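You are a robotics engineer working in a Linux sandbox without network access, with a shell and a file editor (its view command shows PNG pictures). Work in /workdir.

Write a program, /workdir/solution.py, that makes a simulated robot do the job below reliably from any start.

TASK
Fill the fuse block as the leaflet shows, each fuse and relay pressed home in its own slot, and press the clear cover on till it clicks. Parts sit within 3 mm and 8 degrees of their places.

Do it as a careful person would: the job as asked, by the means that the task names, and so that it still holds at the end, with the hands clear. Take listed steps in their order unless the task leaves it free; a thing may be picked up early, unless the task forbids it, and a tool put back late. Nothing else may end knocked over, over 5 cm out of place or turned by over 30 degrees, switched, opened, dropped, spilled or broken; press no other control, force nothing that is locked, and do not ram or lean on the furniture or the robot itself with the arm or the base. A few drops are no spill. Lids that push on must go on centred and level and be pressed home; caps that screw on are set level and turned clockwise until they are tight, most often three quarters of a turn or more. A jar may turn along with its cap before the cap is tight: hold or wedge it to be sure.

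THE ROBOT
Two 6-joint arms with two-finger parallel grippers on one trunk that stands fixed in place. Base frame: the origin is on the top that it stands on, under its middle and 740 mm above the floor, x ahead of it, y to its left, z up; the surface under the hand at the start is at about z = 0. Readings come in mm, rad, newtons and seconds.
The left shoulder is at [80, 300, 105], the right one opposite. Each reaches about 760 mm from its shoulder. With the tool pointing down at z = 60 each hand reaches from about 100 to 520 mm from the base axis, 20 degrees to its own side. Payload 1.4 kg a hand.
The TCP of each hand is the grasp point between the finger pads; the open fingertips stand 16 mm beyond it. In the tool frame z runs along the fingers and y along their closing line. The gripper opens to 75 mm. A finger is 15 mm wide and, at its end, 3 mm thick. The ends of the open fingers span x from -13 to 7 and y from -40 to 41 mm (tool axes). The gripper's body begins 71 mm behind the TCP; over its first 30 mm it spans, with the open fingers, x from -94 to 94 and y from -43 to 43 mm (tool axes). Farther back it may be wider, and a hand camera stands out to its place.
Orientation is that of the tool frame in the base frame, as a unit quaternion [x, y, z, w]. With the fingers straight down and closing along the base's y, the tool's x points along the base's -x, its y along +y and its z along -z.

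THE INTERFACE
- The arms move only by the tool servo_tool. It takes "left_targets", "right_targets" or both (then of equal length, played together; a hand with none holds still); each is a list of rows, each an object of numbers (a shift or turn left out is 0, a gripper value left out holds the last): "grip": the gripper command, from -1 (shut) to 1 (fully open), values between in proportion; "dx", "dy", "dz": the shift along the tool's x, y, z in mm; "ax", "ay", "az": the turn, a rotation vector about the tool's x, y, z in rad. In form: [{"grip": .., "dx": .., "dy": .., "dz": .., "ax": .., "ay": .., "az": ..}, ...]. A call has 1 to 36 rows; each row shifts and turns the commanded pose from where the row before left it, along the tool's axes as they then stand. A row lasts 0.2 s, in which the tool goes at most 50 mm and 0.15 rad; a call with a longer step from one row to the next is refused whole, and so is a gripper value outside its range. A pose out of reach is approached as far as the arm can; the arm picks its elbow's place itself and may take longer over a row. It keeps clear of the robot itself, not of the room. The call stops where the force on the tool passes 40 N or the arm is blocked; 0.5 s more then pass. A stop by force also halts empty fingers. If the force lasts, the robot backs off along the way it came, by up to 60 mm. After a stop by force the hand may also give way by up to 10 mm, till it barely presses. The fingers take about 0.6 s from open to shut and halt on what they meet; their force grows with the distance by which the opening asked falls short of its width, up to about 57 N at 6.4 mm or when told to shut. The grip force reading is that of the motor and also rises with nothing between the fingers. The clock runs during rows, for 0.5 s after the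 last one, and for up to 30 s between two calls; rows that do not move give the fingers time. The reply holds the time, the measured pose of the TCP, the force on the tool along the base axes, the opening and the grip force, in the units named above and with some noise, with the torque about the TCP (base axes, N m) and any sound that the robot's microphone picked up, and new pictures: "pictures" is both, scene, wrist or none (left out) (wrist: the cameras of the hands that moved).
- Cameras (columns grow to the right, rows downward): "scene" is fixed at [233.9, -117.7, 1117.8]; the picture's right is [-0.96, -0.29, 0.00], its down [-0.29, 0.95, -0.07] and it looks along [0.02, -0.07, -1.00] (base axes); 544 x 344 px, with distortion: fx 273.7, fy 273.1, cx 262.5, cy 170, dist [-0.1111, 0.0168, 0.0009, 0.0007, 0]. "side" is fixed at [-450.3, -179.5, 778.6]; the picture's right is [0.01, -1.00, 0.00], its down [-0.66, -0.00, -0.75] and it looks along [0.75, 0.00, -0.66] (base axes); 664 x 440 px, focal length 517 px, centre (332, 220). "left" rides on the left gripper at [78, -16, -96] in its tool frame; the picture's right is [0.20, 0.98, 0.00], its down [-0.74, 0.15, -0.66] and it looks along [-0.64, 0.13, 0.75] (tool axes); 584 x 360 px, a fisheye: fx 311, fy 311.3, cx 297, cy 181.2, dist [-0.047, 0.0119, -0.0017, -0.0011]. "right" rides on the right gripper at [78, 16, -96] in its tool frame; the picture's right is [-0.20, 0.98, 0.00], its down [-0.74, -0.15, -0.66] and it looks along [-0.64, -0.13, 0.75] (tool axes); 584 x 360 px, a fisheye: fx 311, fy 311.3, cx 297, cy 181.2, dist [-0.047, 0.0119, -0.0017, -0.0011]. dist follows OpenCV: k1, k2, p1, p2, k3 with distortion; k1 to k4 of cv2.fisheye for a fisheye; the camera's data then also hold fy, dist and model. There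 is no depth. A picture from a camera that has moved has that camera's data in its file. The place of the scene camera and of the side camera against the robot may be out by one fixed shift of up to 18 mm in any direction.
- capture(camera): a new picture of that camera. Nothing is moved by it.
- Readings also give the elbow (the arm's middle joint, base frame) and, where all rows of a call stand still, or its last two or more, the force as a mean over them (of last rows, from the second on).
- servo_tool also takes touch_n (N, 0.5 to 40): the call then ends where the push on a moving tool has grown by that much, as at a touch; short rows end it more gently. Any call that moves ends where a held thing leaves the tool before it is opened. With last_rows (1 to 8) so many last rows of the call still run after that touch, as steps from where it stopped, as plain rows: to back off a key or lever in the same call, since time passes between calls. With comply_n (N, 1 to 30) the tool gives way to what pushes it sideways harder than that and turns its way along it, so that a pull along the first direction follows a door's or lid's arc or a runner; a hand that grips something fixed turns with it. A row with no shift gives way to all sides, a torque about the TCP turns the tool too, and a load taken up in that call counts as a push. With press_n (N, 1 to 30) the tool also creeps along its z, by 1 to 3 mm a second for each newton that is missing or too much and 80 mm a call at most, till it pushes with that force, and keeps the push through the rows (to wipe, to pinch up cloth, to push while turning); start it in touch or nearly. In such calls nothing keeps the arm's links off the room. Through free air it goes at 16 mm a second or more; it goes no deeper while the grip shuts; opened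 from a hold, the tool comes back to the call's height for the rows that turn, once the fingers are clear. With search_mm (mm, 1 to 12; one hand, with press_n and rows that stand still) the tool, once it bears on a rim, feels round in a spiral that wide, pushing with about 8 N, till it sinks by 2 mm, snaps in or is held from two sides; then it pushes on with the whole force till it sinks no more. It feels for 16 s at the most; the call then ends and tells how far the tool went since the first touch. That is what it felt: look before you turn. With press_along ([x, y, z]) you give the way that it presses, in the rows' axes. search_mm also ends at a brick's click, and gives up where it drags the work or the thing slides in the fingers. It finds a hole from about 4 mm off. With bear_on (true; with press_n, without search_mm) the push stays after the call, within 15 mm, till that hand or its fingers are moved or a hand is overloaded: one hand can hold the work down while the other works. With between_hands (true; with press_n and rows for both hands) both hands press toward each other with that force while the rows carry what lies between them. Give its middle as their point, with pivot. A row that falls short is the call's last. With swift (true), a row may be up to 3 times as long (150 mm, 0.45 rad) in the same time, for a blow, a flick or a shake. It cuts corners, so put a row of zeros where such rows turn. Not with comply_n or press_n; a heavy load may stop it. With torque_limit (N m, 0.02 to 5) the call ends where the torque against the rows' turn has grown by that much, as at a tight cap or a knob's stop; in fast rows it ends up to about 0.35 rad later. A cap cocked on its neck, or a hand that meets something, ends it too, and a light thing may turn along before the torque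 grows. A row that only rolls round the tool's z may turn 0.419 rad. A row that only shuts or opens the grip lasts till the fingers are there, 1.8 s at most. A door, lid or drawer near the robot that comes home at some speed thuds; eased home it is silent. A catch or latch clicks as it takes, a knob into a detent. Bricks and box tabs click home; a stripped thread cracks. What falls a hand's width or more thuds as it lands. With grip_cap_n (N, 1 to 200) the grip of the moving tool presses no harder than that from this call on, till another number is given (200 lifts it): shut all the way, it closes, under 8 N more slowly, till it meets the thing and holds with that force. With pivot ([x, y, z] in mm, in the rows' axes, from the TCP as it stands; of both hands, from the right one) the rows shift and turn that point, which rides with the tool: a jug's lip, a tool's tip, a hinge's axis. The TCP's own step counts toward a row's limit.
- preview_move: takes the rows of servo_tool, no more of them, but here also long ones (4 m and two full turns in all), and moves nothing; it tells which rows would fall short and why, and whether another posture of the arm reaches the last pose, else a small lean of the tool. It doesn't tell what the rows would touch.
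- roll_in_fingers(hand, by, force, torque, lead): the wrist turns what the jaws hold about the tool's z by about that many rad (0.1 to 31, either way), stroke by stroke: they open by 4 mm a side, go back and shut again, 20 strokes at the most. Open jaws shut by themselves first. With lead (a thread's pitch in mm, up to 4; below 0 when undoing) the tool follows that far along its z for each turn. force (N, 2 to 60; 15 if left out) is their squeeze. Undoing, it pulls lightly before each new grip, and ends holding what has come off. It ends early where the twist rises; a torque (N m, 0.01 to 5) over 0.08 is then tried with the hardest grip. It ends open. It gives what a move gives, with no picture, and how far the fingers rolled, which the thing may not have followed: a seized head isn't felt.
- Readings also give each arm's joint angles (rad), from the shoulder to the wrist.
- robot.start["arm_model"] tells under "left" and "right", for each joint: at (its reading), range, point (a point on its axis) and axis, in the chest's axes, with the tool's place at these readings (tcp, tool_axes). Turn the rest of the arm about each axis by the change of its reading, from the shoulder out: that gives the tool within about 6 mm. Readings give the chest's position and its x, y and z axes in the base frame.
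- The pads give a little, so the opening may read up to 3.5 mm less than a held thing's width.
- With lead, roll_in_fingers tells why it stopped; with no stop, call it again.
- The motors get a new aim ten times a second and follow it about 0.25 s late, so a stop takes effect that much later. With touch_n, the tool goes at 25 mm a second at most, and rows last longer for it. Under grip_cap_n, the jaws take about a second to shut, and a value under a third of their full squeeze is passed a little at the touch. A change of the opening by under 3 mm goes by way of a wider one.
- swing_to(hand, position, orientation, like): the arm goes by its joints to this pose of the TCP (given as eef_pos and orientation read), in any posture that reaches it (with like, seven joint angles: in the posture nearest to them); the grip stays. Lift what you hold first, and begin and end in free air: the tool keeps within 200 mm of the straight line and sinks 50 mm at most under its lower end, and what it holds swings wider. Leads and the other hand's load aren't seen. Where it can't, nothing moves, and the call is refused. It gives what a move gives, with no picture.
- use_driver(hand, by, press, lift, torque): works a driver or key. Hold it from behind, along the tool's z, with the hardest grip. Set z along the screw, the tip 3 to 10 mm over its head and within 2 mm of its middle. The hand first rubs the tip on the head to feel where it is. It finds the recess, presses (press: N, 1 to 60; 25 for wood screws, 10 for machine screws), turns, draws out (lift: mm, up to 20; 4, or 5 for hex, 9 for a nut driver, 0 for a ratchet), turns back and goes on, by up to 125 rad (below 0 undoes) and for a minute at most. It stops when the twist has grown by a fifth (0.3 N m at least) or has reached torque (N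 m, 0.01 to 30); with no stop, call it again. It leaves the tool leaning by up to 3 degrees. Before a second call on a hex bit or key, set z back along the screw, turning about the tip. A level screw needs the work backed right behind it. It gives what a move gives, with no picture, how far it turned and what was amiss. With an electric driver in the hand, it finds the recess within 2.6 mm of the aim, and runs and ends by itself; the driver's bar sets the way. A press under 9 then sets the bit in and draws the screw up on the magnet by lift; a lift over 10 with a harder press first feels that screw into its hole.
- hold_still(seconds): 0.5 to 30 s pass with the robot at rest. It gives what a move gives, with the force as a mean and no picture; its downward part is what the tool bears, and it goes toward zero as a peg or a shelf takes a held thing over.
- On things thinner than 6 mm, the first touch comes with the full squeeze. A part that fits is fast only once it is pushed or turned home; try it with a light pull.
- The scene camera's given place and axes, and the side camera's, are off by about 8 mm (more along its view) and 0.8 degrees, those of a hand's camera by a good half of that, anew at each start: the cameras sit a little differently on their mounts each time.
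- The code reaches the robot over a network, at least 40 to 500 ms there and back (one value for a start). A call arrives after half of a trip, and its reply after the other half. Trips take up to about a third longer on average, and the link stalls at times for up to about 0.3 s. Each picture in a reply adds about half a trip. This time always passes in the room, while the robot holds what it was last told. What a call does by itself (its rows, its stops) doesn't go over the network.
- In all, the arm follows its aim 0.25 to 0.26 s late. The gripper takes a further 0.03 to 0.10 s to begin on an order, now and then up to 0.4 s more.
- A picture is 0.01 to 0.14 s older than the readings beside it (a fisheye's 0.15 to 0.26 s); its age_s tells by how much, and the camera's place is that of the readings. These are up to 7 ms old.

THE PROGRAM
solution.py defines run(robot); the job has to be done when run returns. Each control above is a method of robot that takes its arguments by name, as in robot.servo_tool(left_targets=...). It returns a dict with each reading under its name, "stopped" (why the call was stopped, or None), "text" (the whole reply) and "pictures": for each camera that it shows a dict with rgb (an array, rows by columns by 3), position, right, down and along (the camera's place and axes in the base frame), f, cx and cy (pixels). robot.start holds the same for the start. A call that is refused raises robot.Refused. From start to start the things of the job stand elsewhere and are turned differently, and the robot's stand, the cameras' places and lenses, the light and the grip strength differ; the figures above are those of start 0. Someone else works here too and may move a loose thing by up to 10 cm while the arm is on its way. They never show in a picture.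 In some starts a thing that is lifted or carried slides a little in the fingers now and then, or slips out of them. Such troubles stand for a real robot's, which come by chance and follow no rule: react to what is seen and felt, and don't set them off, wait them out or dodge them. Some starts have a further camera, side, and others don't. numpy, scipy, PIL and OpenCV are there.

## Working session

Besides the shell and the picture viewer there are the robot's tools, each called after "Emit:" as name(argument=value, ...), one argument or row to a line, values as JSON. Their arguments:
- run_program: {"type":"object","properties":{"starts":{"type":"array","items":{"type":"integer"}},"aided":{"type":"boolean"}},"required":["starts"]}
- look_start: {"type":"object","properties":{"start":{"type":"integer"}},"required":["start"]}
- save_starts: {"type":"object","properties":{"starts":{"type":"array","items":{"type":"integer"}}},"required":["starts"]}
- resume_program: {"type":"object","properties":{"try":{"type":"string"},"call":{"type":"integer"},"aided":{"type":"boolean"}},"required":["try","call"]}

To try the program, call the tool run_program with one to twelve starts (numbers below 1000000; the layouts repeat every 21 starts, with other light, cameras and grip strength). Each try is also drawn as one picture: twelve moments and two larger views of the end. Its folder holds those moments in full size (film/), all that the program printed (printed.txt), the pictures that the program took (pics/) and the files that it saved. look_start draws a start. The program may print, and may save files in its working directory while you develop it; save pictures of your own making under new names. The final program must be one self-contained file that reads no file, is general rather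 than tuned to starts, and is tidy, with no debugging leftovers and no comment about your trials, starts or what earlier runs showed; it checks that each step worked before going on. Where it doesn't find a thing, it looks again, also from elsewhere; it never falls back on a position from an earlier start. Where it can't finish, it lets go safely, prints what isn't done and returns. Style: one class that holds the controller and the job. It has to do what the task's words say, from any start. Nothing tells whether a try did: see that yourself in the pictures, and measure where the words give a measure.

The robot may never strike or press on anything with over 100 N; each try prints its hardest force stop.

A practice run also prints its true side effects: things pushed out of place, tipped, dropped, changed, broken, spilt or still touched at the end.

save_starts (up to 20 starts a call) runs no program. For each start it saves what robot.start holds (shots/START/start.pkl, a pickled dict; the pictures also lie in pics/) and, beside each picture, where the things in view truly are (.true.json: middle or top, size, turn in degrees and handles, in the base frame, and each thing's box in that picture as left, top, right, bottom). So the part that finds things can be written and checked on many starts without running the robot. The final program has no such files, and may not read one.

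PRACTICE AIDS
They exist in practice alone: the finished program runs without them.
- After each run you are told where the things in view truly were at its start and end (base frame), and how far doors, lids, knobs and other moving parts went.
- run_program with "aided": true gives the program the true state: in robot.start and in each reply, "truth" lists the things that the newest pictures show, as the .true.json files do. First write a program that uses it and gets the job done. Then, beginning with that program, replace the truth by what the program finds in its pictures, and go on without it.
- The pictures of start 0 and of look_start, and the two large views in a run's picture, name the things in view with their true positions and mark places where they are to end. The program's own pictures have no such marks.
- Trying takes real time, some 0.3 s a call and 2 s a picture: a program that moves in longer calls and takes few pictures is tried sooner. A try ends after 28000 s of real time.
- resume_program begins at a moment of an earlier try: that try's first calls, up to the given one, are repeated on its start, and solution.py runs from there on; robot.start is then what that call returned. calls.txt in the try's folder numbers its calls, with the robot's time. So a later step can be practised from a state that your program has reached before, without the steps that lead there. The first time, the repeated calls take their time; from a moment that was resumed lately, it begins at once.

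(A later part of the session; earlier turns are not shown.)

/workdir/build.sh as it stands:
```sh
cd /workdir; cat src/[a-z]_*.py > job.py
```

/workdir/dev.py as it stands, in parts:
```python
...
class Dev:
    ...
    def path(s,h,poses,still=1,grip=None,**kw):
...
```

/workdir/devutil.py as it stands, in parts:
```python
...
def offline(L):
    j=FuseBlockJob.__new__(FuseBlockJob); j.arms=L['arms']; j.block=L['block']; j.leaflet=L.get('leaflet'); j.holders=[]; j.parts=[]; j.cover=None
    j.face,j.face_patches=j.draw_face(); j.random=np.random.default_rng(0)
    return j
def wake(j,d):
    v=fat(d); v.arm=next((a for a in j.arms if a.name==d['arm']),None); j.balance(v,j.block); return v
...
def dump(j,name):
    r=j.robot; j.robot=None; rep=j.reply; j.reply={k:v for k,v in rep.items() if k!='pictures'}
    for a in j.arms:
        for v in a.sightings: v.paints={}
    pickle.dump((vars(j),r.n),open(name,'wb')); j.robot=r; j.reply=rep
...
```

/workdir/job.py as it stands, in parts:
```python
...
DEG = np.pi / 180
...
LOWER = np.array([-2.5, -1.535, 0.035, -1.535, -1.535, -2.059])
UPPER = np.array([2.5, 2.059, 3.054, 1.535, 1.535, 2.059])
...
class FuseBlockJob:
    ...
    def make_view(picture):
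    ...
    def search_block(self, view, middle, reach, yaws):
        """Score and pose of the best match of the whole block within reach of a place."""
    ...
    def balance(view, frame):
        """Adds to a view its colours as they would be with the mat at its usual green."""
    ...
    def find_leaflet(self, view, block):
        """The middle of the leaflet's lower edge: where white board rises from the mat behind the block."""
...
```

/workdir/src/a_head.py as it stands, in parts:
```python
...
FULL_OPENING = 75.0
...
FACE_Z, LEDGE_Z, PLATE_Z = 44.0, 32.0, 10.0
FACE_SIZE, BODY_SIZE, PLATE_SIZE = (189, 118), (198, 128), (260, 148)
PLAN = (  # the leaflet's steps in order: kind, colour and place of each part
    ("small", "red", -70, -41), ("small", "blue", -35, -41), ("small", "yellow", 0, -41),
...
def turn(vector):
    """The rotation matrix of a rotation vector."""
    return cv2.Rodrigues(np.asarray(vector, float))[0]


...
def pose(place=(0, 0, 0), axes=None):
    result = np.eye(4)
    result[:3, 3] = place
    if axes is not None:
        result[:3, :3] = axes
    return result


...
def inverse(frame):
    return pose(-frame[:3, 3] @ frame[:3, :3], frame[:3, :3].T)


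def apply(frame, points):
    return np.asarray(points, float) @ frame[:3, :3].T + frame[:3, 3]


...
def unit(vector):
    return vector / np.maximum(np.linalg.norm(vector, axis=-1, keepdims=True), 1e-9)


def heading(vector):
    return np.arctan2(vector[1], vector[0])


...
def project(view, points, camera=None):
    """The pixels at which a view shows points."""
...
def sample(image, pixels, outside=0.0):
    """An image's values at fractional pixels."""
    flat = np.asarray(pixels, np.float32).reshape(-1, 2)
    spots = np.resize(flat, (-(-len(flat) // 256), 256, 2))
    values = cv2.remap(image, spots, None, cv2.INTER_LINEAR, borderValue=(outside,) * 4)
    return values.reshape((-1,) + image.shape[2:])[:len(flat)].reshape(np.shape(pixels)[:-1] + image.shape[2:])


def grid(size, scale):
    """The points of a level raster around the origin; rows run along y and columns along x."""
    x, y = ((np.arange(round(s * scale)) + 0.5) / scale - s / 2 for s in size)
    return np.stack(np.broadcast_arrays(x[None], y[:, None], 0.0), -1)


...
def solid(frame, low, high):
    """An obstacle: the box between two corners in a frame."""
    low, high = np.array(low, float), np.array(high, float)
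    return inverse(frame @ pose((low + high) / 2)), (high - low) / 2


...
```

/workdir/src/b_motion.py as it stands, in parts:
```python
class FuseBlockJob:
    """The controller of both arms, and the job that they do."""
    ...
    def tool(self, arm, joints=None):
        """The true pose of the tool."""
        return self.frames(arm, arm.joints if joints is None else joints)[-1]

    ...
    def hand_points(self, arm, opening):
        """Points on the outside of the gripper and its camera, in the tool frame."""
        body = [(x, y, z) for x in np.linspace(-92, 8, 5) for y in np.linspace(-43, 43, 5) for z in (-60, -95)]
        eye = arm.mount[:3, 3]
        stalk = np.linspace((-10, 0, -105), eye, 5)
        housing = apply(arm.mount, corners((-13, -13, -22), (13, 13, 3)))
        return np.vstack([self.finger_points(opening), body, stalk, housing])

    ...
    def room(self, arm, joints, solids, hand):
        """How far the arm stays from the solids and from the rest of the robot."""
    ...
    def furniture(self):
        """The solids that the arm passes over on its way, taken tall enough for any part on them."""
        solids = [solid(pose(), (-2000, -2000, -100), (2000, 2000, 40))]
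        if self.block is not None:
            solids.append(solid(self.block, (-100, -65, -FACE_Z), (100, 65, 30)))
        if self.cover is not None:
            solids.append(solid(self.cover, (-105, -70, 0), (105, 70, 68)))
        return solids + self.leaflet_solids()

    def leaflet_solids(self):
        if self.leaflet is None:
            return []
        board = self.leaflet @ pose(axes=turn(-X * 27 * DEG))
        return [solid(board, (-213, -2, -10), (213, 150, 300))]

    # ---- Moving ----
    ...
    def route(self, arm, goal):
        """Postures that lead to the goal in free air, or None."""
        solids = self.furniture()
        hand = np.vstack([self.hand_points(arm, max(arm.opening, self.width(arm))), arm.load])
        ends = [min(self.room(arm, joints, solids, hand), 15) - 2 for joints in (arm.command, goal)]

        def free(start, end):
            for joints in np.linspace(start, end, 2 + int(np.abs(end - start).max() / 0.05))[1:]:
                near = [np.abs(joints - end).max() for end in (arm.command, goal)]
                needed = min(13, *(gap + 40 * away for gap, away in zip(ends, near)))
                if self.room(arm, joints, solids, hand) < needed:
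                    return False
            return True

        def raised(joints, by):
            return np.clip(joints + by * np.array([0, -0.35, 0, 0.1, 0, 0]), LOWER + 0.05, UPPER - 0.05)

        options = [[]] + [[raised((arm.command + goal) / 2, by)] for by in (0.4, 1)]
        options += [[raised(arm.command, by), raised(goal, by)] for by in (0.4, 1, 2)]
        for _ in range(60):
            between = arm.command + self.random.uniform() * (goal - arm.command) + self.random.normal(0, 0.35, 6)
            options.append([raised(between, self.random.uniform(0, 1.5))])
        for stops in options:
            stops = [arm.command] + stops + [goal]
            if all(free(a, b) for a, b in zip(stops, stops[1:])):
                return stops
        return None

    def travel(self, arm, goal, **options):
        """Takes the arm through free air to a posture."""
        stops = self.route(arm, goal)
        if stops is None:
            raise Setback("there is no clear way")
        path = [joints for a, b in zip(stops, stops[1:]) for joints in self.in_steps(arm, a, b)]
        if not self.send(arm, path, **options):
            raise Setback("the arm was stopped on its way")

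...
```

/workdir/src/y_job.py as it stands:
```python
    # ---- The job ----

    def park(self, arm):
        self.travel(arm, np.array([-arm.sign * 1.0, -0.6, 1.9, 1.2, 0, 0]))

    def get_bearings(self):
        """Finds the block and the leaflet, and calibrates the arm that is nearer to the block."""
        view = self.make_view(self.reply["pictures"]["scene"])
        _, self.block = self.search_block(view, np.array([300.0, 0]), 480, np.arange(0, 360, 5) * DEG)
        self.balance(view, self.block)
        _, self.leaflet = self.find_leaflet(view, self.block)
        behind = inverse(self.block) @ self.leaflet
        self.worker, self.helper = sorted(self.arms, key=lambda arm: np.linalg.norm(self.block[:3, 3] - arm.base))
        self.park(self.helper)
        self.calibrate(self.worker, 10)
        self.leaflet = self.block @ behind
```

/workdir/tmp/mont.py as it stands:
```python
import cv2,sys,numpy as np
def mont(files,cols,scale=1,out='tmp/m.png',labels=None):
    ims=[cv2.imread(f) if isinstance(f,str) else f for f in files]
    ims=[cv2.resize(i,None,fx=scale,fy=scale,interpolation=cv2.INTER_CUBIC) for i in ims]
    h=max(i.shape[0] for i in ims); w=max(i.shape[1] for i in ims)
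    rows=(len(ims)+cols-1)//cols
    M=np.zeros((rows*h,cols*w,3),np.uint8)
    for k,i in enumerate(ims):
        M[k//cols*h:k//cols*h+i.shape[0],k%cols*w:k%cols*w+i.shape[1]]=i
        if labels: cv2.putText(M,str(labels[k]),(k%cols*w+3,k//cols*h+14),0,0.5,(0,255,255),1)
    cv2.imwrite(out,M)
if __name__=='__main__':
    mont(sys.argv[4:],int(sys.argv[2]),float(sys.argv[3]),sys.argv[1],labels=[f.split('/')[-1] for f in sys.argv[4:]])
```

```bash
cd /workdir && cat > tmp/t_wall.py <<'E'
import sys; sys.path[:0]=['/workdir']
from devutil import *
from cam import truth
from mont import mont
ims=[];R={}
for s in range(21):
    st=pickle.load(open(f'shots/{s}/start.pkl','rb')); j=FuseBlockJob(Record(start=st))
    v=j.make_view(st['pictures']['scene'])
    _, j.block = j.search_block(v, np.array([300.0, 0]), 480, np.arange(0, 360, 5) * DEG); j.balance(v,j.block); _,j.leaflet=j.find_leaflet(v,j.block)
    R[s]=(j.block,j.leaflet)
    F=pose(j.block[:3,3]*(1,1,0),j.block[:3,:3]); sc=0.17
    im=sample(v.rgb,project(v,apply(F,grid((1800,1300),sc))))[:,:,::-1].astype(np.uint8).copy()
    def px(p): return tuple(((apply(inverse(F),p)[:2]+(900,650))*sc).astype(int))
    cv2.line(im,px(apply(j.leaflet,(-210,0,0))),px(apply(j.leaflet,(210,0,0))),(0,0,255),1)
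    for d in(200,): cv2.line(im,px(apply(j.leaflet,(-900,d,0))),px(apply(j.leaflet,(900,d,0))),(255,0,255),1)
    for b in((60,300,0),(60,-300,0),(0,0,0)): cv2.circle(im,px(np.array(b,float)),3,(0,255,255),-1)
    ims.append(im[::-1].copy())
    print(s,apply(inverse(j.block),j.leaflet[:3,3])[:2].round(),round(heading((inverse(j.block)@j.leaflet)[:,0])/DEG),end='; ')
mont(ims,5,1,'tmp/m.png',list(range(21))); pickle.dump(R,open('tmp/bl.pkl','wb'))
E
python3 tmp/t_wall.py
```

```text
0 [-23. 225.] -1; 1 [-107.  221.] -1; 2 [  5. 223.] 1; 3 [-37. 187.] -1; 4 [-21. 207.] 1; 5 [-109.  181.] -4; 6 [  1. 213.] 0; 7 [  1. 219.] 1; 8 [-51. 221.] -1; 9 [-47. 185.] 4; 10 [  5. 183.] 0; 11 [ 21. 211.] -3; 12 [-85. 167.] 0; 13 [  1. 215.] 0; 14 [-102.  224.] 2; 15 [  3. 195.] 1; 16 [  9. 193.] 4; 17 [-73. 185.] -2; 18 [-11. 217.] 0; 19 [ -9. 193.] 4; 20 [  5. 215.] 0; 
```

View /workdir/tmp/m.png

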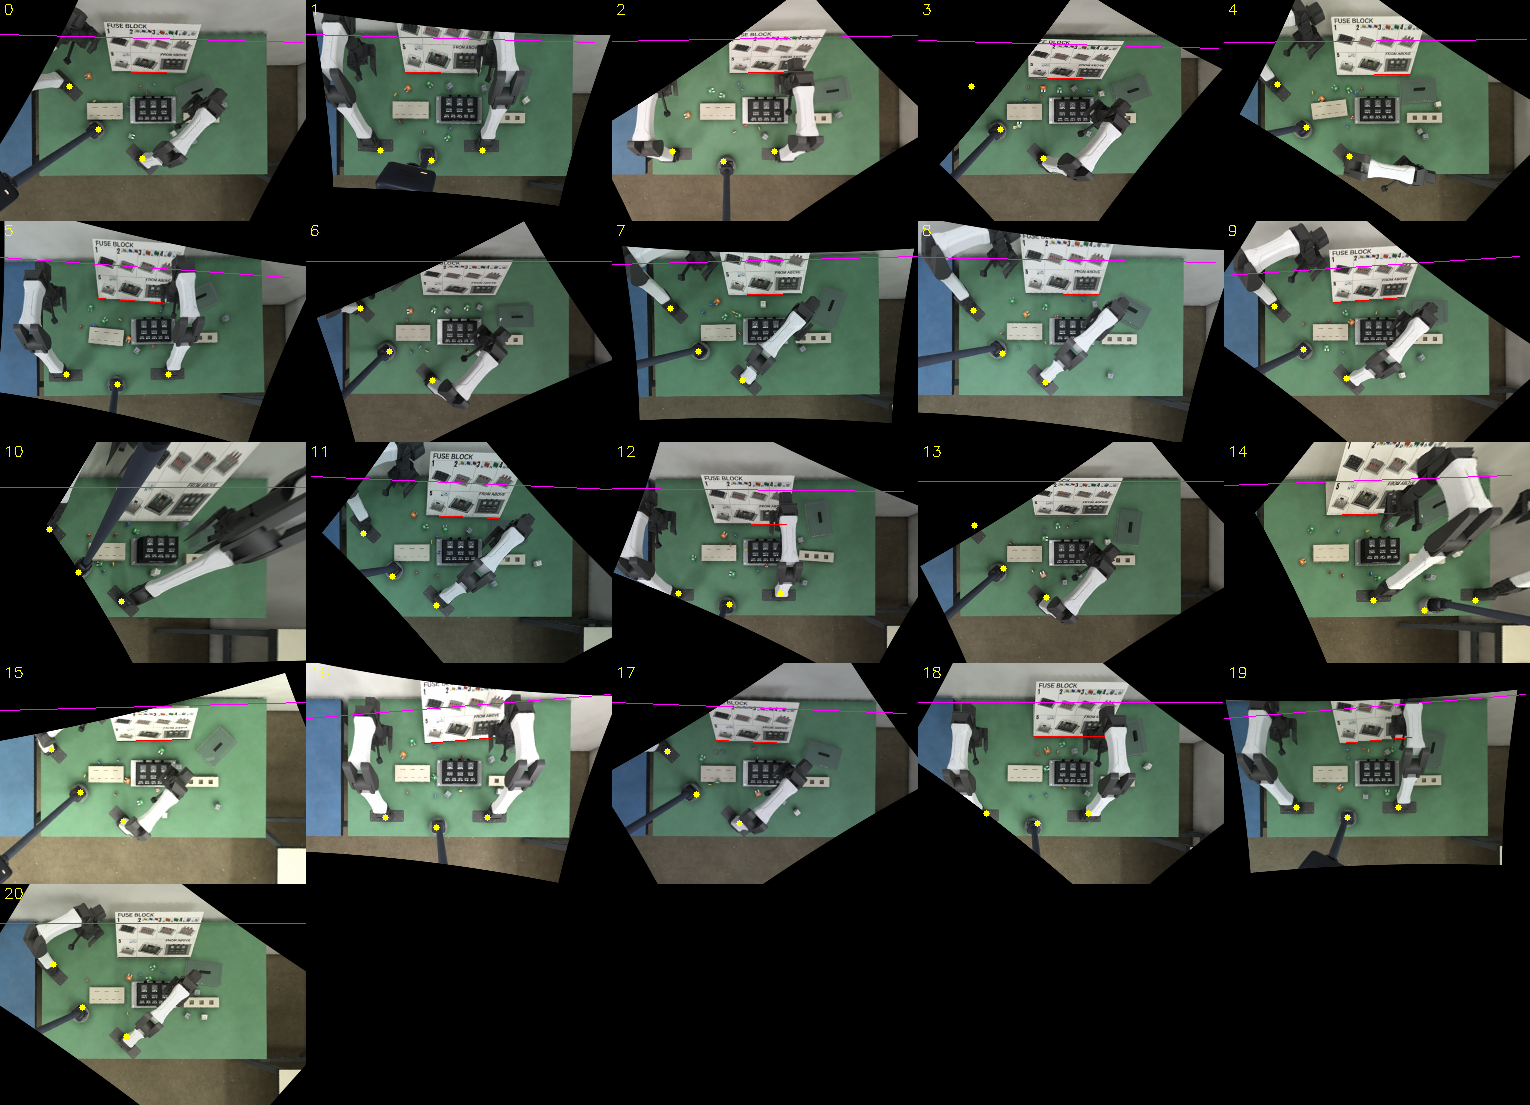

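```bash
cd /workdir && cat > tmp/t_wall2.py <<'E'
import sys; sys.path[:0]=['/workdir']
from devutil import *
from mont import mont
ims=[]
for r,ids in (('008_start4',(15,)),('008_start12',(21,25))):
    L=pickle.load(open(f'runs/{r}/log.pkl','rb')); j=offline(L)
    for i in ids:
        v=wake(j,L['shots'][i][1]); F=pose(j.block[:3,3]*(1,1,0),j.block[:3,:3]); sc=0.35
        im=sample(v.rgb,project(v,apply(F,grid((1500,1100),sc))))[:,:,::-1].astype(np.uint8).copy()
        for y in(400,450,500): cv2.line(im,(0,int((y+550)*sc)),(999,int((y+550)*sc)),(0,0,255),1)
        for x in(-650,650): cv2.line(im,(int((x+750)*sc),0),(int((x+750)*sc),999),(0,0,255),1)
        ims.append(im[::-1].copy())
mont(ims,3,1,'tmp/m.png')
E
python3 tmp/t_wall2.py
```

```text
(no output)
```

View /workdir/tmp/m.png

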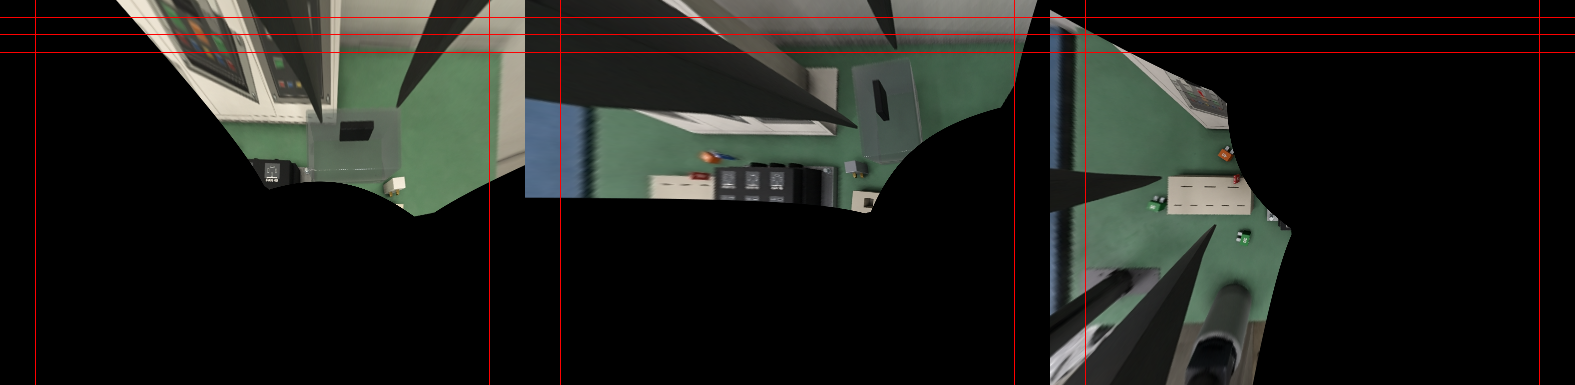

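```bash
cd /workdir
python3 - <<'E'
s=open('src/a_head.py').read()
s=s.replace('''PLAN = (''','''BENCH_LOW, BENCH_HIGH = np.array([-650, -370]), np.array([650, 400])  # a wall stands at its far edge
PLAN = (''')
open('src/a_head.py','w').write(s)
s=open('src/b_motion.py').read()
s=s.replace('''        return solids + self.leaflet_solids()

    def leaflet_solids(self):
        if self.leaflet is None:
            return []
        board = self.leaflet @ pose(axes=turn(-X * 27 * DEG))
        return [solid(board, (-213, -2, -10), (213, 150, 300))]
''','''        return solids + self.backdrop()

    def backdrop(self):
        """The solids of the leaflet and of the wall behind it."""
        board = self.leaflet @ pose(axes=turn(-X * 27 * DEG))
        return [solid(board, (-213, -2, -10), (213, 150, 300)),
                solid(self.block, (-2000, BENCH_HIGH[1], -100), (2000, 900, 2000))]
''')
s=s.replace('''        if self.block is not None:
            solids.append(solid(self.block, (-100, -65, -FACE_Z), (100, 65, 30)))
''','''        solids.append(solid(self.block, (-100, -65, -FACE_Z), (100, 65, 30)))
''')
open('src/b_motion.py','w').write(s)
s=open('src/y_job.py').read()
s=s.replace('''        self.travel(arm, np.array([-arm.sign * 1.0, -0.6, 1.9, 1.2, 0, 0]))
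''','''        """Folds an arm and turns it away from the block."""
        postures = [np.array([-arm.sign * swing, -0.75, 2.15, 1.3, 0, 0]) for swing in np.arange(1.0, 2.4, 0.2)]
        hand, solids = self.hand_points(arm, FULL_OPENING), self.backdrop()
        goal = max(postures, key=lambda joints: min(self.room(arm, joints, solids, hand), 60))
        if np.abs(arm.command - goal).max() > 0.1:
            self.travel(arm, goal)
''')
open('src/y_job.py','w').write(s)
s=open('src/b_motion.py').read()
s=s.replace('''        options = [[]] + [[raised((arm.command + goal) / 2, by)] for by in (0.4, 1)]
''','''        def folded(joints):
            return np.array([joints[0], -0.75, 2.15, 1.3, 0, joints[5]])

        options = [[]] + [[raised((arm.command + goal) / 2, by)] for by in (0.4, 1)]
        options += [[folded(arm.command)], [folded(goal)]]
''').replace('''for by in (0.4, 1, 2)]
''','''for by in (0.4, 1, 2)]
        options += [[folded(arm.command), folded(goal)]]
''')
open('src/b_motion.py','w').write(s)
E
sh build.sh
cat > tmp/t_park.py <<'E'
import sys; sys.path[:0]=['/workdir']
from devutil import *
R=pickle.load(open('tmp/bl.pkl','rb'))
for s in range(21):
    st=pickle.load(open(f'shots/{s}/start.pkl','rb')); j=FuseBlockJob(Record(start=st)); j.block,j.leaflet=R[s]; o=[]
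    for a in j.arms:
        h=j.hand_points(a,75)
        def tr(a,g):
            r=j.route(a,g); o.append((round(j.room(a,a.command,j.backdrop(),h)),round(g[0]/DEG),round(j.room(a,g,j.backdrop(),h)),r and len(r),r and round(min(j.room(a,q,j.backdrop(),h) for x,y in zip(r,r[1:]) for q in np.linspace(x,y,30)))))
        j.travel=tr; j.park(a)
    print(s,o)
print(j.tool(a,np.array([0,-0.75, 2.15, 1.3, 0, 0]))[:3,3])
E
python3 tmp/t_park.py
```

```text
0 [(101, -115, 16, 2, 16), (1, 115, 14, 3, 1)]
1 [(87, -57, 16, 2, 16), (107, 115, 17, 2, 17)]
2 [(101, -69, 16, 2, 16), (106, 80, 17, 2, 17)]
3 [(101, -115, 16, 2, 16), (14, 115, 17, 3, 14)]
4 [(141, -69, 16, 2, 16), (6, 115, 16, 3, 6)]
5 [(63, -69, 16, 2, 16), (105, 126, 16, 2, 16)]
6 [(101, -80, 16, 2, 16), (23, 80, 15, 3, 15)]
7 [(100, -57, 16, 2, 16), (21, 115, 16, 3, 16)]
8 [(101, -80, 16, 2, 16), (19, 115, 15, 3, 15)]
9 [(101, -69, 16, 2, 16), (10, 69, 17, 3, 10)]
10 [(98, -69, 16, 2, 16), (-26, 69, 16, 3, -26)]
11 [(99, -80, 16, 2, 16), (46, 57, 16, 3, 16)]
12 [(53, -126, 16, 2, 16), (105, 69, 15, 2, 15)]
13 [(100, -69, 16, 2, 16), (2, 115, 16, 3, 2)]
14 [(101, -126, 16, 2, 16), (105, 103, 16, 2, 16)]
15 [(100, -115, 16, 2, 16), (-32, 80, 16, 3, -32)]
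16 [(95, -80, 16, 2, 16), (103, 103, 16, 2, 16)]
17 [(101, -80, 16, 2, 16), (15, 69, 15, 3, 14)]
18 [(90, -69, 16, 2, 16), (106, 69, 15, 2, 15)]
19 [(41, -69, 16, 2, 16), (106, 80, 16, 2, 16)]
20 [(102, -69, 16, 2, 16), (-21, 80, 15, None, None)]
[192.23 300.   160.34]
```

```bash
cd /workdir && python3 - <<'E'
s=open('src/b_motion.py').read()
a=s.index('        def folded(joints)'); b=s.index('    def travel(')
s=s[:a]+'''        for stops in ([], [raised((arm.command + goal) / 2, 0.4)], [raised(arm.command, 0.4), raised(goal, 0.4)]):
            stops = [arm.command] + stops + [goal]
            if all(free(a, b) for a, b in zip(stops, stops[1:])):
                return stops
        trees = ([[arm.command]], [[goal]])
        for attempt in range(1500):
            tree, other = trees[attempt % 2], trees[1 - attempt % 2]
            aim = self.random.uniform((-2.4, -1.0, 0.6, 0.2, -0.9, -1.9), (2.4, 0.8, 2.5, 1.5, 0.9, 1.9))
            branch = min(tree, key=lambda stops: np.linalg.norm((stops[-1] - aim)[:5]))
            new = branch[-1] + unit(aim - branch[-1]) * self.random.uniform(0.15, 0.7)
            if not (LOWER < new).all() or not (new < UPPER).all() or not free(branch[-1], new):
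                continue
            tree.append(branch + [new])
            meeting = min(other, key=lambda stops: np.linalg.norm((stops[-1] - new)[:5]))
            if free(new, meeting[-1]):
                stops = (tree[-1] + meeting[::-1])[::1 - 2 * (attempt % 2)]
                short = [stops.pop(0)]
                while stops:
                    stops = stops[next((i for i in range(len(stops) - 1, 0, -1) if free(short[-1], stops[i])), 0):]
                    short.append(stops.pop(0))
                return short
        return None

'''+s[b:]
s=s.replace('''"""Postures that lead to the goal in free air, or None."""''','''"""Postures that lead to the goal in free air, or None: straight, over a rise, or along random trees."""''')
s=s.replace("for joints in np.linspace(start, end, 2 + int(np.abs(end - start).max() / 0.05))[1:]:","for joints in self.random.permutation(np.linspace(start, end, 2 + int(np.abs(end - start).max() / 0.04))):")
open('src/b_motion.py','w').write(s)
s=open('src/y_job.py').read()
a=s.index('        postures = ['); b=s.index('        if np.abs(arm.command - goal)')
s=s[:a]+'''        goal = np.array([-arm.sign * 1.95, -0.4, 1.7, 1.3, 0, 0])
'''+s[b:]
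open('src/y_job.py','w').write(s)
E
sh build.sh; sed -i 's/^    print(s,o)/    print(s,o,round(time.time()-t0,1))/; s/o=\[\]$/o=[]; t0=time.time()/' tmp/t_park.py; python3 tmp/t_park.py
```

```text
0 [(101, -112, 83, 2, 83), (1, 112, 82, 4, 1)] 0.5
1 [(87, -112, 84, 2, 84), (107, 112, 84, 2, 84)] 0.1
2 [(101, -112, 83, 2, 83), (106, 112, 84, 2, 84)] 0.1
3 [(101, -112, 83, 2, 83), (14, 112, 84, 6, 12)] 0.4
4 [(141, -112, 83, 2, 81), (6, 112, 80, 6, 6)] 0.6
5 [(63, -112, 83, 2, 63), (105, 112, 83, 2, 83)] 0.1
6 [(101, -112, 83, 2, 83), (23, 112, 83, 5, 15)] 0.4
7 [(100, -112, 83, 2, 83), (21, 112, 84, 4, 21)] 0.7
8 [(101, -112, 84, 2, 84), (19, 112, 83, 5, 14)] 0.4
9 [(101, -112, 83, 2, 83), (10, 112, 84, 5, 10)] 0.5
10 [(98, -112, 83, 2, 83), (-26, 112, 83, 6, -26)] 0.4
11 [(99, -112, 84, 2, 84), (46, 112, 84, 4, 15)] 0.3
12 [(53, -112, 83, 2, 53), (105, 112, 83, 2, 83)] 0.1
13 [(100, -112, 83, 2, 83), (2, 112, 75, 5, 2)] 0.3
14 [(101, -112, 84, 2, 84), (105, 112, 84, 2, 84)] 0.1
15 [(100, -112, 83, 2, 83), (-32, 112, 84, 5, -34)] 0.6
16 [(95, -112, 83, 2, 83), (103, 112, 84, 2, 84)] 0.1
17 [(101, -112, 83, 2, 83), (15, 112, 83, 3, 14)] 0.2
18 [(90, -112, 83, 2, 83), (106, 112, 83, 2, 83)] 0.1
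19 [(41, -112, 83, 2, 41), (106, 112, 83, 2, 83)] 0.1
20 [(102, -112, 83, 2, 83), (-21, 112, 54, 6, -21)] 0.6
[192.23 300.   160.34]
```

```bash
cd /workdir && ls src tmp runs && wc -l src/*.py && cat src/a_head.py
```

```text
runs:
002_start1
004_start1
005_start1
005_start3
006_start1
007_start1
008_start12
008_start4
009_start12
010_start10
011_start10

src:
a_head.py
b_motion.py
c_calib.py
d_scene.py
e_fit.py
y_job.py

tmp:
ba.pkl
ba.py
ba2.py
bl.pkl
col.py
crops.py
face.py
fits.pkl
grip.py
hgt.py
kin.py
kin2.py
leaf.py
list.py
m.png
m1.png
m2.png
mont.py
obs.pkl
obs.py
rect.py
t_block.py
t_cal.py
t_cal2.py
t_fit.py
t_leaf.py
t_park.py
t_single.py
t_tip.py
t_tip2.py
t_wall.py
t_wall2.py
tip.py
views.pkl
wire.py
  287 src/a_head.py
  250 src/b_motion.py
  222 src/c_calib.py
   34 src/d_scene.py
  130 src/e_fit.py
   20 src/y_job.py
  943 total
"""Fills the fuse block as its leaflet shows and presses the clear cover on.

Lengths are in mm and angles in rad; a pose is a 4 x 4 matrix in the base frame.
"""
from itertools import product
from types import SimpleNamespace as Record

import cv2
import numpy as np
from scipy.optimize import least_squares
from scipy.spatial.transform import Rotation

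DEG = np.pi / 180
X, Y, Z = np.eye(3)

# The arms: joint ranges and link lengths.
LOWER = np.array([-2.5, -1.535, 0.035, -1.535, -1.535, -2.059])
UPPER = np.array([2.5, 2.059, 3.054, 1.535, 1.535, 2.059])
LINKS = np.array([[0, 0, 0], [20, 0, 0], [0, 0, 264], [-60, 0, 245], [0, 0, 74], [0, 0, 0]], float)
AXES = (2, 1, 1, 1, 0, 2)
WRIST_TO_TCP = np.array([44, 0, 166.3])
BACKLASH = 0.13 * DEG
SIDEWAYS = np.array([1.2, 0, 0, 0, 1.2, 1.2]) * DEG
USUAL_LAG = np.array([-0.4, -0.15, 0.35, -0.2, -0.3, -0.4]) * DEG

# The gripper, in the tool frame.
FULL_OPENING = 75.0
TIP = np.array([1.0, 0, 16])
TIP_MARK = np.array([6.0, 0.5, 15.3])
FINGER_PROFILE = (  # z, x of the back edge, thickness; the front edge is straight
    (16, -4, 3), (10, -8, 4), (4, -13, 5), (-6, -22, 7), (-16, -32, 11), (-26, -43, 15), (-36, -54, 19),
    (-48, -75, 23), (-56, -98, 25), (-70, -98, 25))
FINGER_FRONT = 6.5

# The block, in a frame on the middle of its face: x along the rows, y toward the relays.
FACE_Z, LEDGE_Z, PLATE_Z = 44.0, 32.0, 10.0
FACE_SIZE, BODY_SIZE, PLATE_SIZE = (189, 118), (198, 128), (260, 148)
BENCH_LOW, BENCH_HIGH = np.array([-650, -370]), np.array([650, 400])  # a wall stands at its far edge
PLAN = (  # the leaflet's steps in order: kind, colour and place of each part
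    ("small", "red", -70, -41), ("small", "blue", -35, -41), ("small", "yellow", 0, -41),
    ("small", "blue", 35, -41), ("small", "red", 70, -41),
    ("maxi", "green", -58, -10), ("maxi", "orange", 0, -10), ("maxi", "green", 58, -10),
    ("relay", "white", -58, 35), ("relay", "grey", 0, 35), ("relay", "grey", 58, 35))
SOCKETS = {  # printed pad, and its slots as x, y, width, depth
    "small": ((23.4, 9.6), ((-4.67, 0, 5.8, 1.4), (4.67, 0, 5.8, 1.4))),
    "maxi": ((33.2, 13.3), ((-8.2, 0, 8.5, 1.4), (8.2, 0, 8.5, 1.4))),
    "relay": ((32, 32), ((0, 8.5, 6.7, 1.4), (0, -8.35, 1.4, 6.7), (-8.4, 0, 1.4, 6.7), (8.4, 0, 1.4, 6.7)))}
MAP_SCALE, MAP_SIZE = 3, (220, 150)
MAT = np.array([81.0, 115, 93])

# The parts, in a frame under the middle of the body: x along the width, z toward the top.
BODIES = {"small": (19.1, 5.1, 12.4), "maxi": (29.2, 8.9, 21.6), "relay": (28, 28, 27)}
BLADE_LENGTHS = {"small": 6.6, "maxi": 12.7, "relay": 11}
HUES = {"red": 2, "orange": 23, "yellow": 46, "green": 136, "blue": 219}


def turn(vector):
    """The rotation matrix of a rotation vector."""
    return cv2.Rodrigues(np.asarray(vector, float))[0]


def turn_vector(matrix):
    return Rotation.from_matrix(matrix[:3, :3]).as_rotvec()


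def pose(place=(0, 0, 0), axes=None):
    result = np.eye(4)
    result[:3, 3] = place
    if axes is not None:
        result[:3, :3] = axes
    return result


def nudge(values):
    """The pose of a shift and a rotation vector."""
    return pose(values[:3], turn(values[3:6]))


def difference(a, b):
    """Shift and rotation vector that lead from pose a to pose b, in the axes of a."""
    step = inverse(a) @ b
    return np.r_[step[:3, 3], turn_vector(step)]


def inverse(frame):
    return pose(-frame[:3, 3] @ frame[:3, :3], frame[:3, :3].T)


def apply(frame, points):
    return np.asarray(points, float) @ frame[:3, :3].T + frame[:3, 3]


def shifted(frame, shift):
    return pose(frame[:3, 3] + shift, frame[:3, :3])


def unit(vector):
    return vector / np.maximum(np.linalg.norm(vector, axis=-1, keepdims=True), 1e-9)


def heading(vector):
    return np.arctan2(vector[1], vector[0])


def downward(yaw, pitch=0.0, roll=0.0):
    """Tool axes with the fingers down, the camera looking along yaw and the tips pitched that way."""
    return turn(Z * yaw) @ turn(-Y * pitch) @ turn(X * roll) @ np.diag([-1.0, 1, -1])


def chain(stand, joints):
    """The frames of the six joints and of the tool."""
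    frames, place, axes = [], stand[:3, 3], stand[:3, :3]
    for link, axis, angle in zip(LINKS, AXES, joints):
        place = place + axes @ link
        axes = axes @ turn(np.eye(3)[axis] * angle)
        frames.append(pose(place, axes))
    return frames + [pose(place + axes @ WRIST_TO_TCP, axes)]


def sag(joints):
    """How far the joints give under the arm's own weight."""
    upper, fore, hand = np.cumsum(joints[1:4])
    wrist = np.sin(hand) * (0.83 + 0.52 * np.cos(joints[4]))
    elbow = wrist + 4.4 * np.sin(fore) - 1.4 * np.cos(fore)
    shoulder = elbow + 7.8 * np.sin(upper)
    return DEG * np.array([0, 0.05 * shoulder, 0.1 * elbow, 0.35 * wrist, 0.31 * np.sin(joints[4]) * np.cos(hand), 0])


def solve_joints(stand, tool):
    """The joint angles that put the tool at a pose, or None where it is too far."""
    tool = inverse(stand) @ tool
    wrist = apply(tool, -WRIST_TO_TCP)
    swing = heading(wrist)
    local = turn(-Z * swing) @ tool[:3, :3]
    pitch = np.arctan2(local[0, 2], local[2, 2]) % (2 * np.pi)
    out = np.hypot(wrist[0], wrist[1]) - LINKS[1, 0] - LINKS[4, 2] * np.sin(pitch)
    up = wrist[2] - LINKS[4, 2] * np.cos(pitch)
    upper, fore = LINKS[2, 2], np.linalg.norm(LINKS[3])
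    cosine = (out ** 2 + up ** 2 - upper ** 2 - fore ** 2) / (2 * upper * fore)
    if abs(cosine) > 1:
        return None
    bend = np.arccos(cosine)
    shoulder = np.arctan2(out, up) - np.arctan2(fore * np.sin(bend), upper + fore * cosine)
    elbow = bend + np.arctan2(-LINKS[3, 0], LINKS[3, 2])
    return np.array([swing, shoulder, elbow, pitch - shoulder - elbow,
                     -np.arcsin(np.clip(local[1, 2], -1, 1)), np.arctan2(local[1, 0], local[1, 1])])


def slopes(function, values, step=1e-4):
    """The Jacobian of a function, by differences."""
    here = function(values)
    return np.stack([(function(values + step * e) - here) / step for e in np.eye(len(values))], -1)


def project(view, points, camera=None):
    """The pixels at which a view shows points."""
    camera = view.pose if camera is None else camera
    local = (np.asarray(points, float) - camera[:3, 3]) @ camera[:3, :3]
    x, y, z, k = local[..., 0], local[..., 1], local[..., 2], view.dist
    if view.fisheye:
        radius = np.hypot(x, y) + 1e-9
        angle = np.minimum(np.arctan2(radius, z), 1.5)
        square = angle * angle
        scale = angle * (1 + square * (k[0] + square * (k[1] + square * (k[2] + square * k[3])))) / radius
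        a, b = x * scale, y * scale
    else:
        a, b = x / np.maximum(z, 1), y / np.maximum(z, 1)
        square = np.minimum(a * a + b * b, 2.5)
        scale = 1 + square * (k[0] + square * (k[1] + square * k[4]))
        a, b = (a * scale + 2 * k[2] * a * b + k[3] * (square + 2 * a * a),
                b * scale + 2 * k[3] * a * b + k[2] * (square + 2 * b * b))
    return np.stack([a, b], -1) * view.focal + view.centre


def rays(view, pixels):
    """The directions in which a view sees pixels."""
    flat = (np.asarray(pixels, float) - view.centre) / view.focal
    bent = np.linalg.norm(flat, axis=-1) + 1e-9
    true, k = bent, view.dist
    for _ in range(10):
        square = true * true
        true = bent / (1 + square * (k[0] + square * (k[1] + square * (k[2] + square * k[3]) * view.fisheye)))
    angle = true if view.fisheye else np.arctan(true)
    local = np.concatenate([flat * (np.sin(angle) / bent)[..., None], np.cos(angle)[..., None]], -1)
    return local @ view.pose[:3, :3].T


def on_level(view, pixels, height):
    """Where the rays through pixels meet a level plane."""
    way, eye = rays(view, pixels), view.pose[:3, 3]
    return eye + way * ((height - eye[2]) / np.minimum(way[..., 2], -1e-3))[..., None]


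def sample(image, pixels, outside=0.0):
    """An image's values at fractional pixels."""
    flat = np.asarray(pixels, np.float32).reshape(-1, 2)
    spots = np.resize(flat, (-(-len(flat) // 256), 256, 2))
    values = cv2.remap(image, spots, None, cv2.INTER_LINEAR, borderValue=(outside,) * 4)
    return values.reshape((-1,) + image.shape[2:])[:len(flat)].reshape(np.shape(pixels)[:-1] + image.shape[2:])


def grid(size, scale):
    """The points of a level raster around the origin; rows run along y and columns along x."""
    x, y = ((np.arange(round(s * scale)) + 0.5) / scale - s / 2 for s in size)
    return np.stack(np.broadcast_arrays(x[None], y[:, None], 0.0), -1)


def best_match(image, template):
    """Score and fractional offset from the image's middle at which a template fits best."""
    scores = np.nan_to_num(cv2.matchTemplate(image, template, cv2.TM_CCOEFF_NORMED))
    _, score, _, (column, row) = cv2.minMaxLoc(scores)
    offset = np.array([column, row]) - (np.array(scores.shape[::-1]) - 1) / 2
    for axis, (line, at) in enumerate(((scores[row], column), (scores[:, column], row))):
        if not 0 < at < len(line) - 1:
            return 0.0, offset
        offset[axis] += (line[at - 1] - line[at + 1]) / min(2 * (line[at - 1] - 2 * line[at] + line[at + 1]), -1e-9)
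    return score, offset


def corners(low, high):
    return np.array(list(product(*zip(low, high))), float)


def solid(frame, low, high):
    """An obstacle: the box between two corners in a frame."""
    low, high = np.array(low, float), np.array(high, float)
    return inverse(frame @ pose((low + high) / 2)), (high - low) / 2


def distance_to_solids(points, solids):
    result = np.full(len(points), np.inf)
    for to_box, half in solids:
        beyond = np.abs(apply(to_box, points)) - half
        result = np.minimum(result, np.linalg.norm(np.maximum(beyond, 0), axis=1) + np.minimum(beyond.max(1), 0))
    return result


def distance_to_rod(points, start, end):
    along = np.clip((points - start) @ (end - start) / ((end - start) @ (end - start)), 0, 1)
    return np.linalg.norm(points - start - along[:, None] * (end - start), axis=1)


def make_shape(boxes, spacing=1.5):
    """A thing made of boxes, the first being its body, with points along their edges."""
    boxes, edges = np.array(boxes, float), []
    for index, (low, high) in enumerate(boxes):
        for along, first, second in product(range(3), (0, 1), (0, 1)):
            length = high[along] - low[along] - 2.4
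            for place in np.linspace(1.2, 1.2 + length, 2 + int(length / spacing)) if length > 0 else ():
                a, b = (along + 1) % 3, (along + 2) % 3
                point = low + np.eye(3)[along] * place
                point[a], point[b] = boxes[index, first, a], boxes[index, second, b]
                edges.append((point, np.eye(3)[along], np.eye(3)[a] * (2 * first - 1), np.eye(3)[b] * (2 * second - 1),
                              np.full(3, index)))
    points, ways, first, second, index = np.array(edges).transpose(1, 0, 2)
    keep = (index[:, 0] == 0) | (points[:, 2] != 0)
    return Record(boxes=boxes, points=points[keep], ways=ways[keep], faces=np.stack([first, second], 1)[keep],
                  on_body=index[keep, 0] == 0, middle=boxes[0].mean(0), size=np.ptp(boxes[0], axis=0),
                  corners=np.vstack([corners(*box) for box in boxes]))


def part_shape(kind):
    width, depth, height = BODIES[kind]
    blades = [((x - wide / 2 + 0.3, y - deep / 2 + 0.3, -BLADE_LENGTHS[kind]), (x + wide / 2 - 0.3, y + deep / 2 - 0.3, 0))
              for x, y, wide, deep in SOCKETS[kind][1]]
    return make_shape([((-width / 2, -depth / 2, 0), (width / 2, depth / 2, height))] + blades)


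def hidden_by(boxes, points, eye):
    """Which points lie behind one of the boxes, seen from the eye."""
    way = eye - points
    way = np.where(np.abs(way) < 1e-6, 1e-6, way)[:, None]
    low, high = (boxes[:, 0] + 0.05 - points[:, None]) / way, (boxes[:, 1] - 0.05 - points[:, None]) / way
    return (np.maximum(np.minimum(low, high).max(-1), 0) < np.maximum(low, high).min(-1)).any(-1)


def ramp(values, low, high):
    return np.clip((values - low) / (high - low), 0, 1)


SHAPES = {kind: part_shape(kind) for kind in BODIES}


class Setback(Exception):
    """A step did not work."""
```

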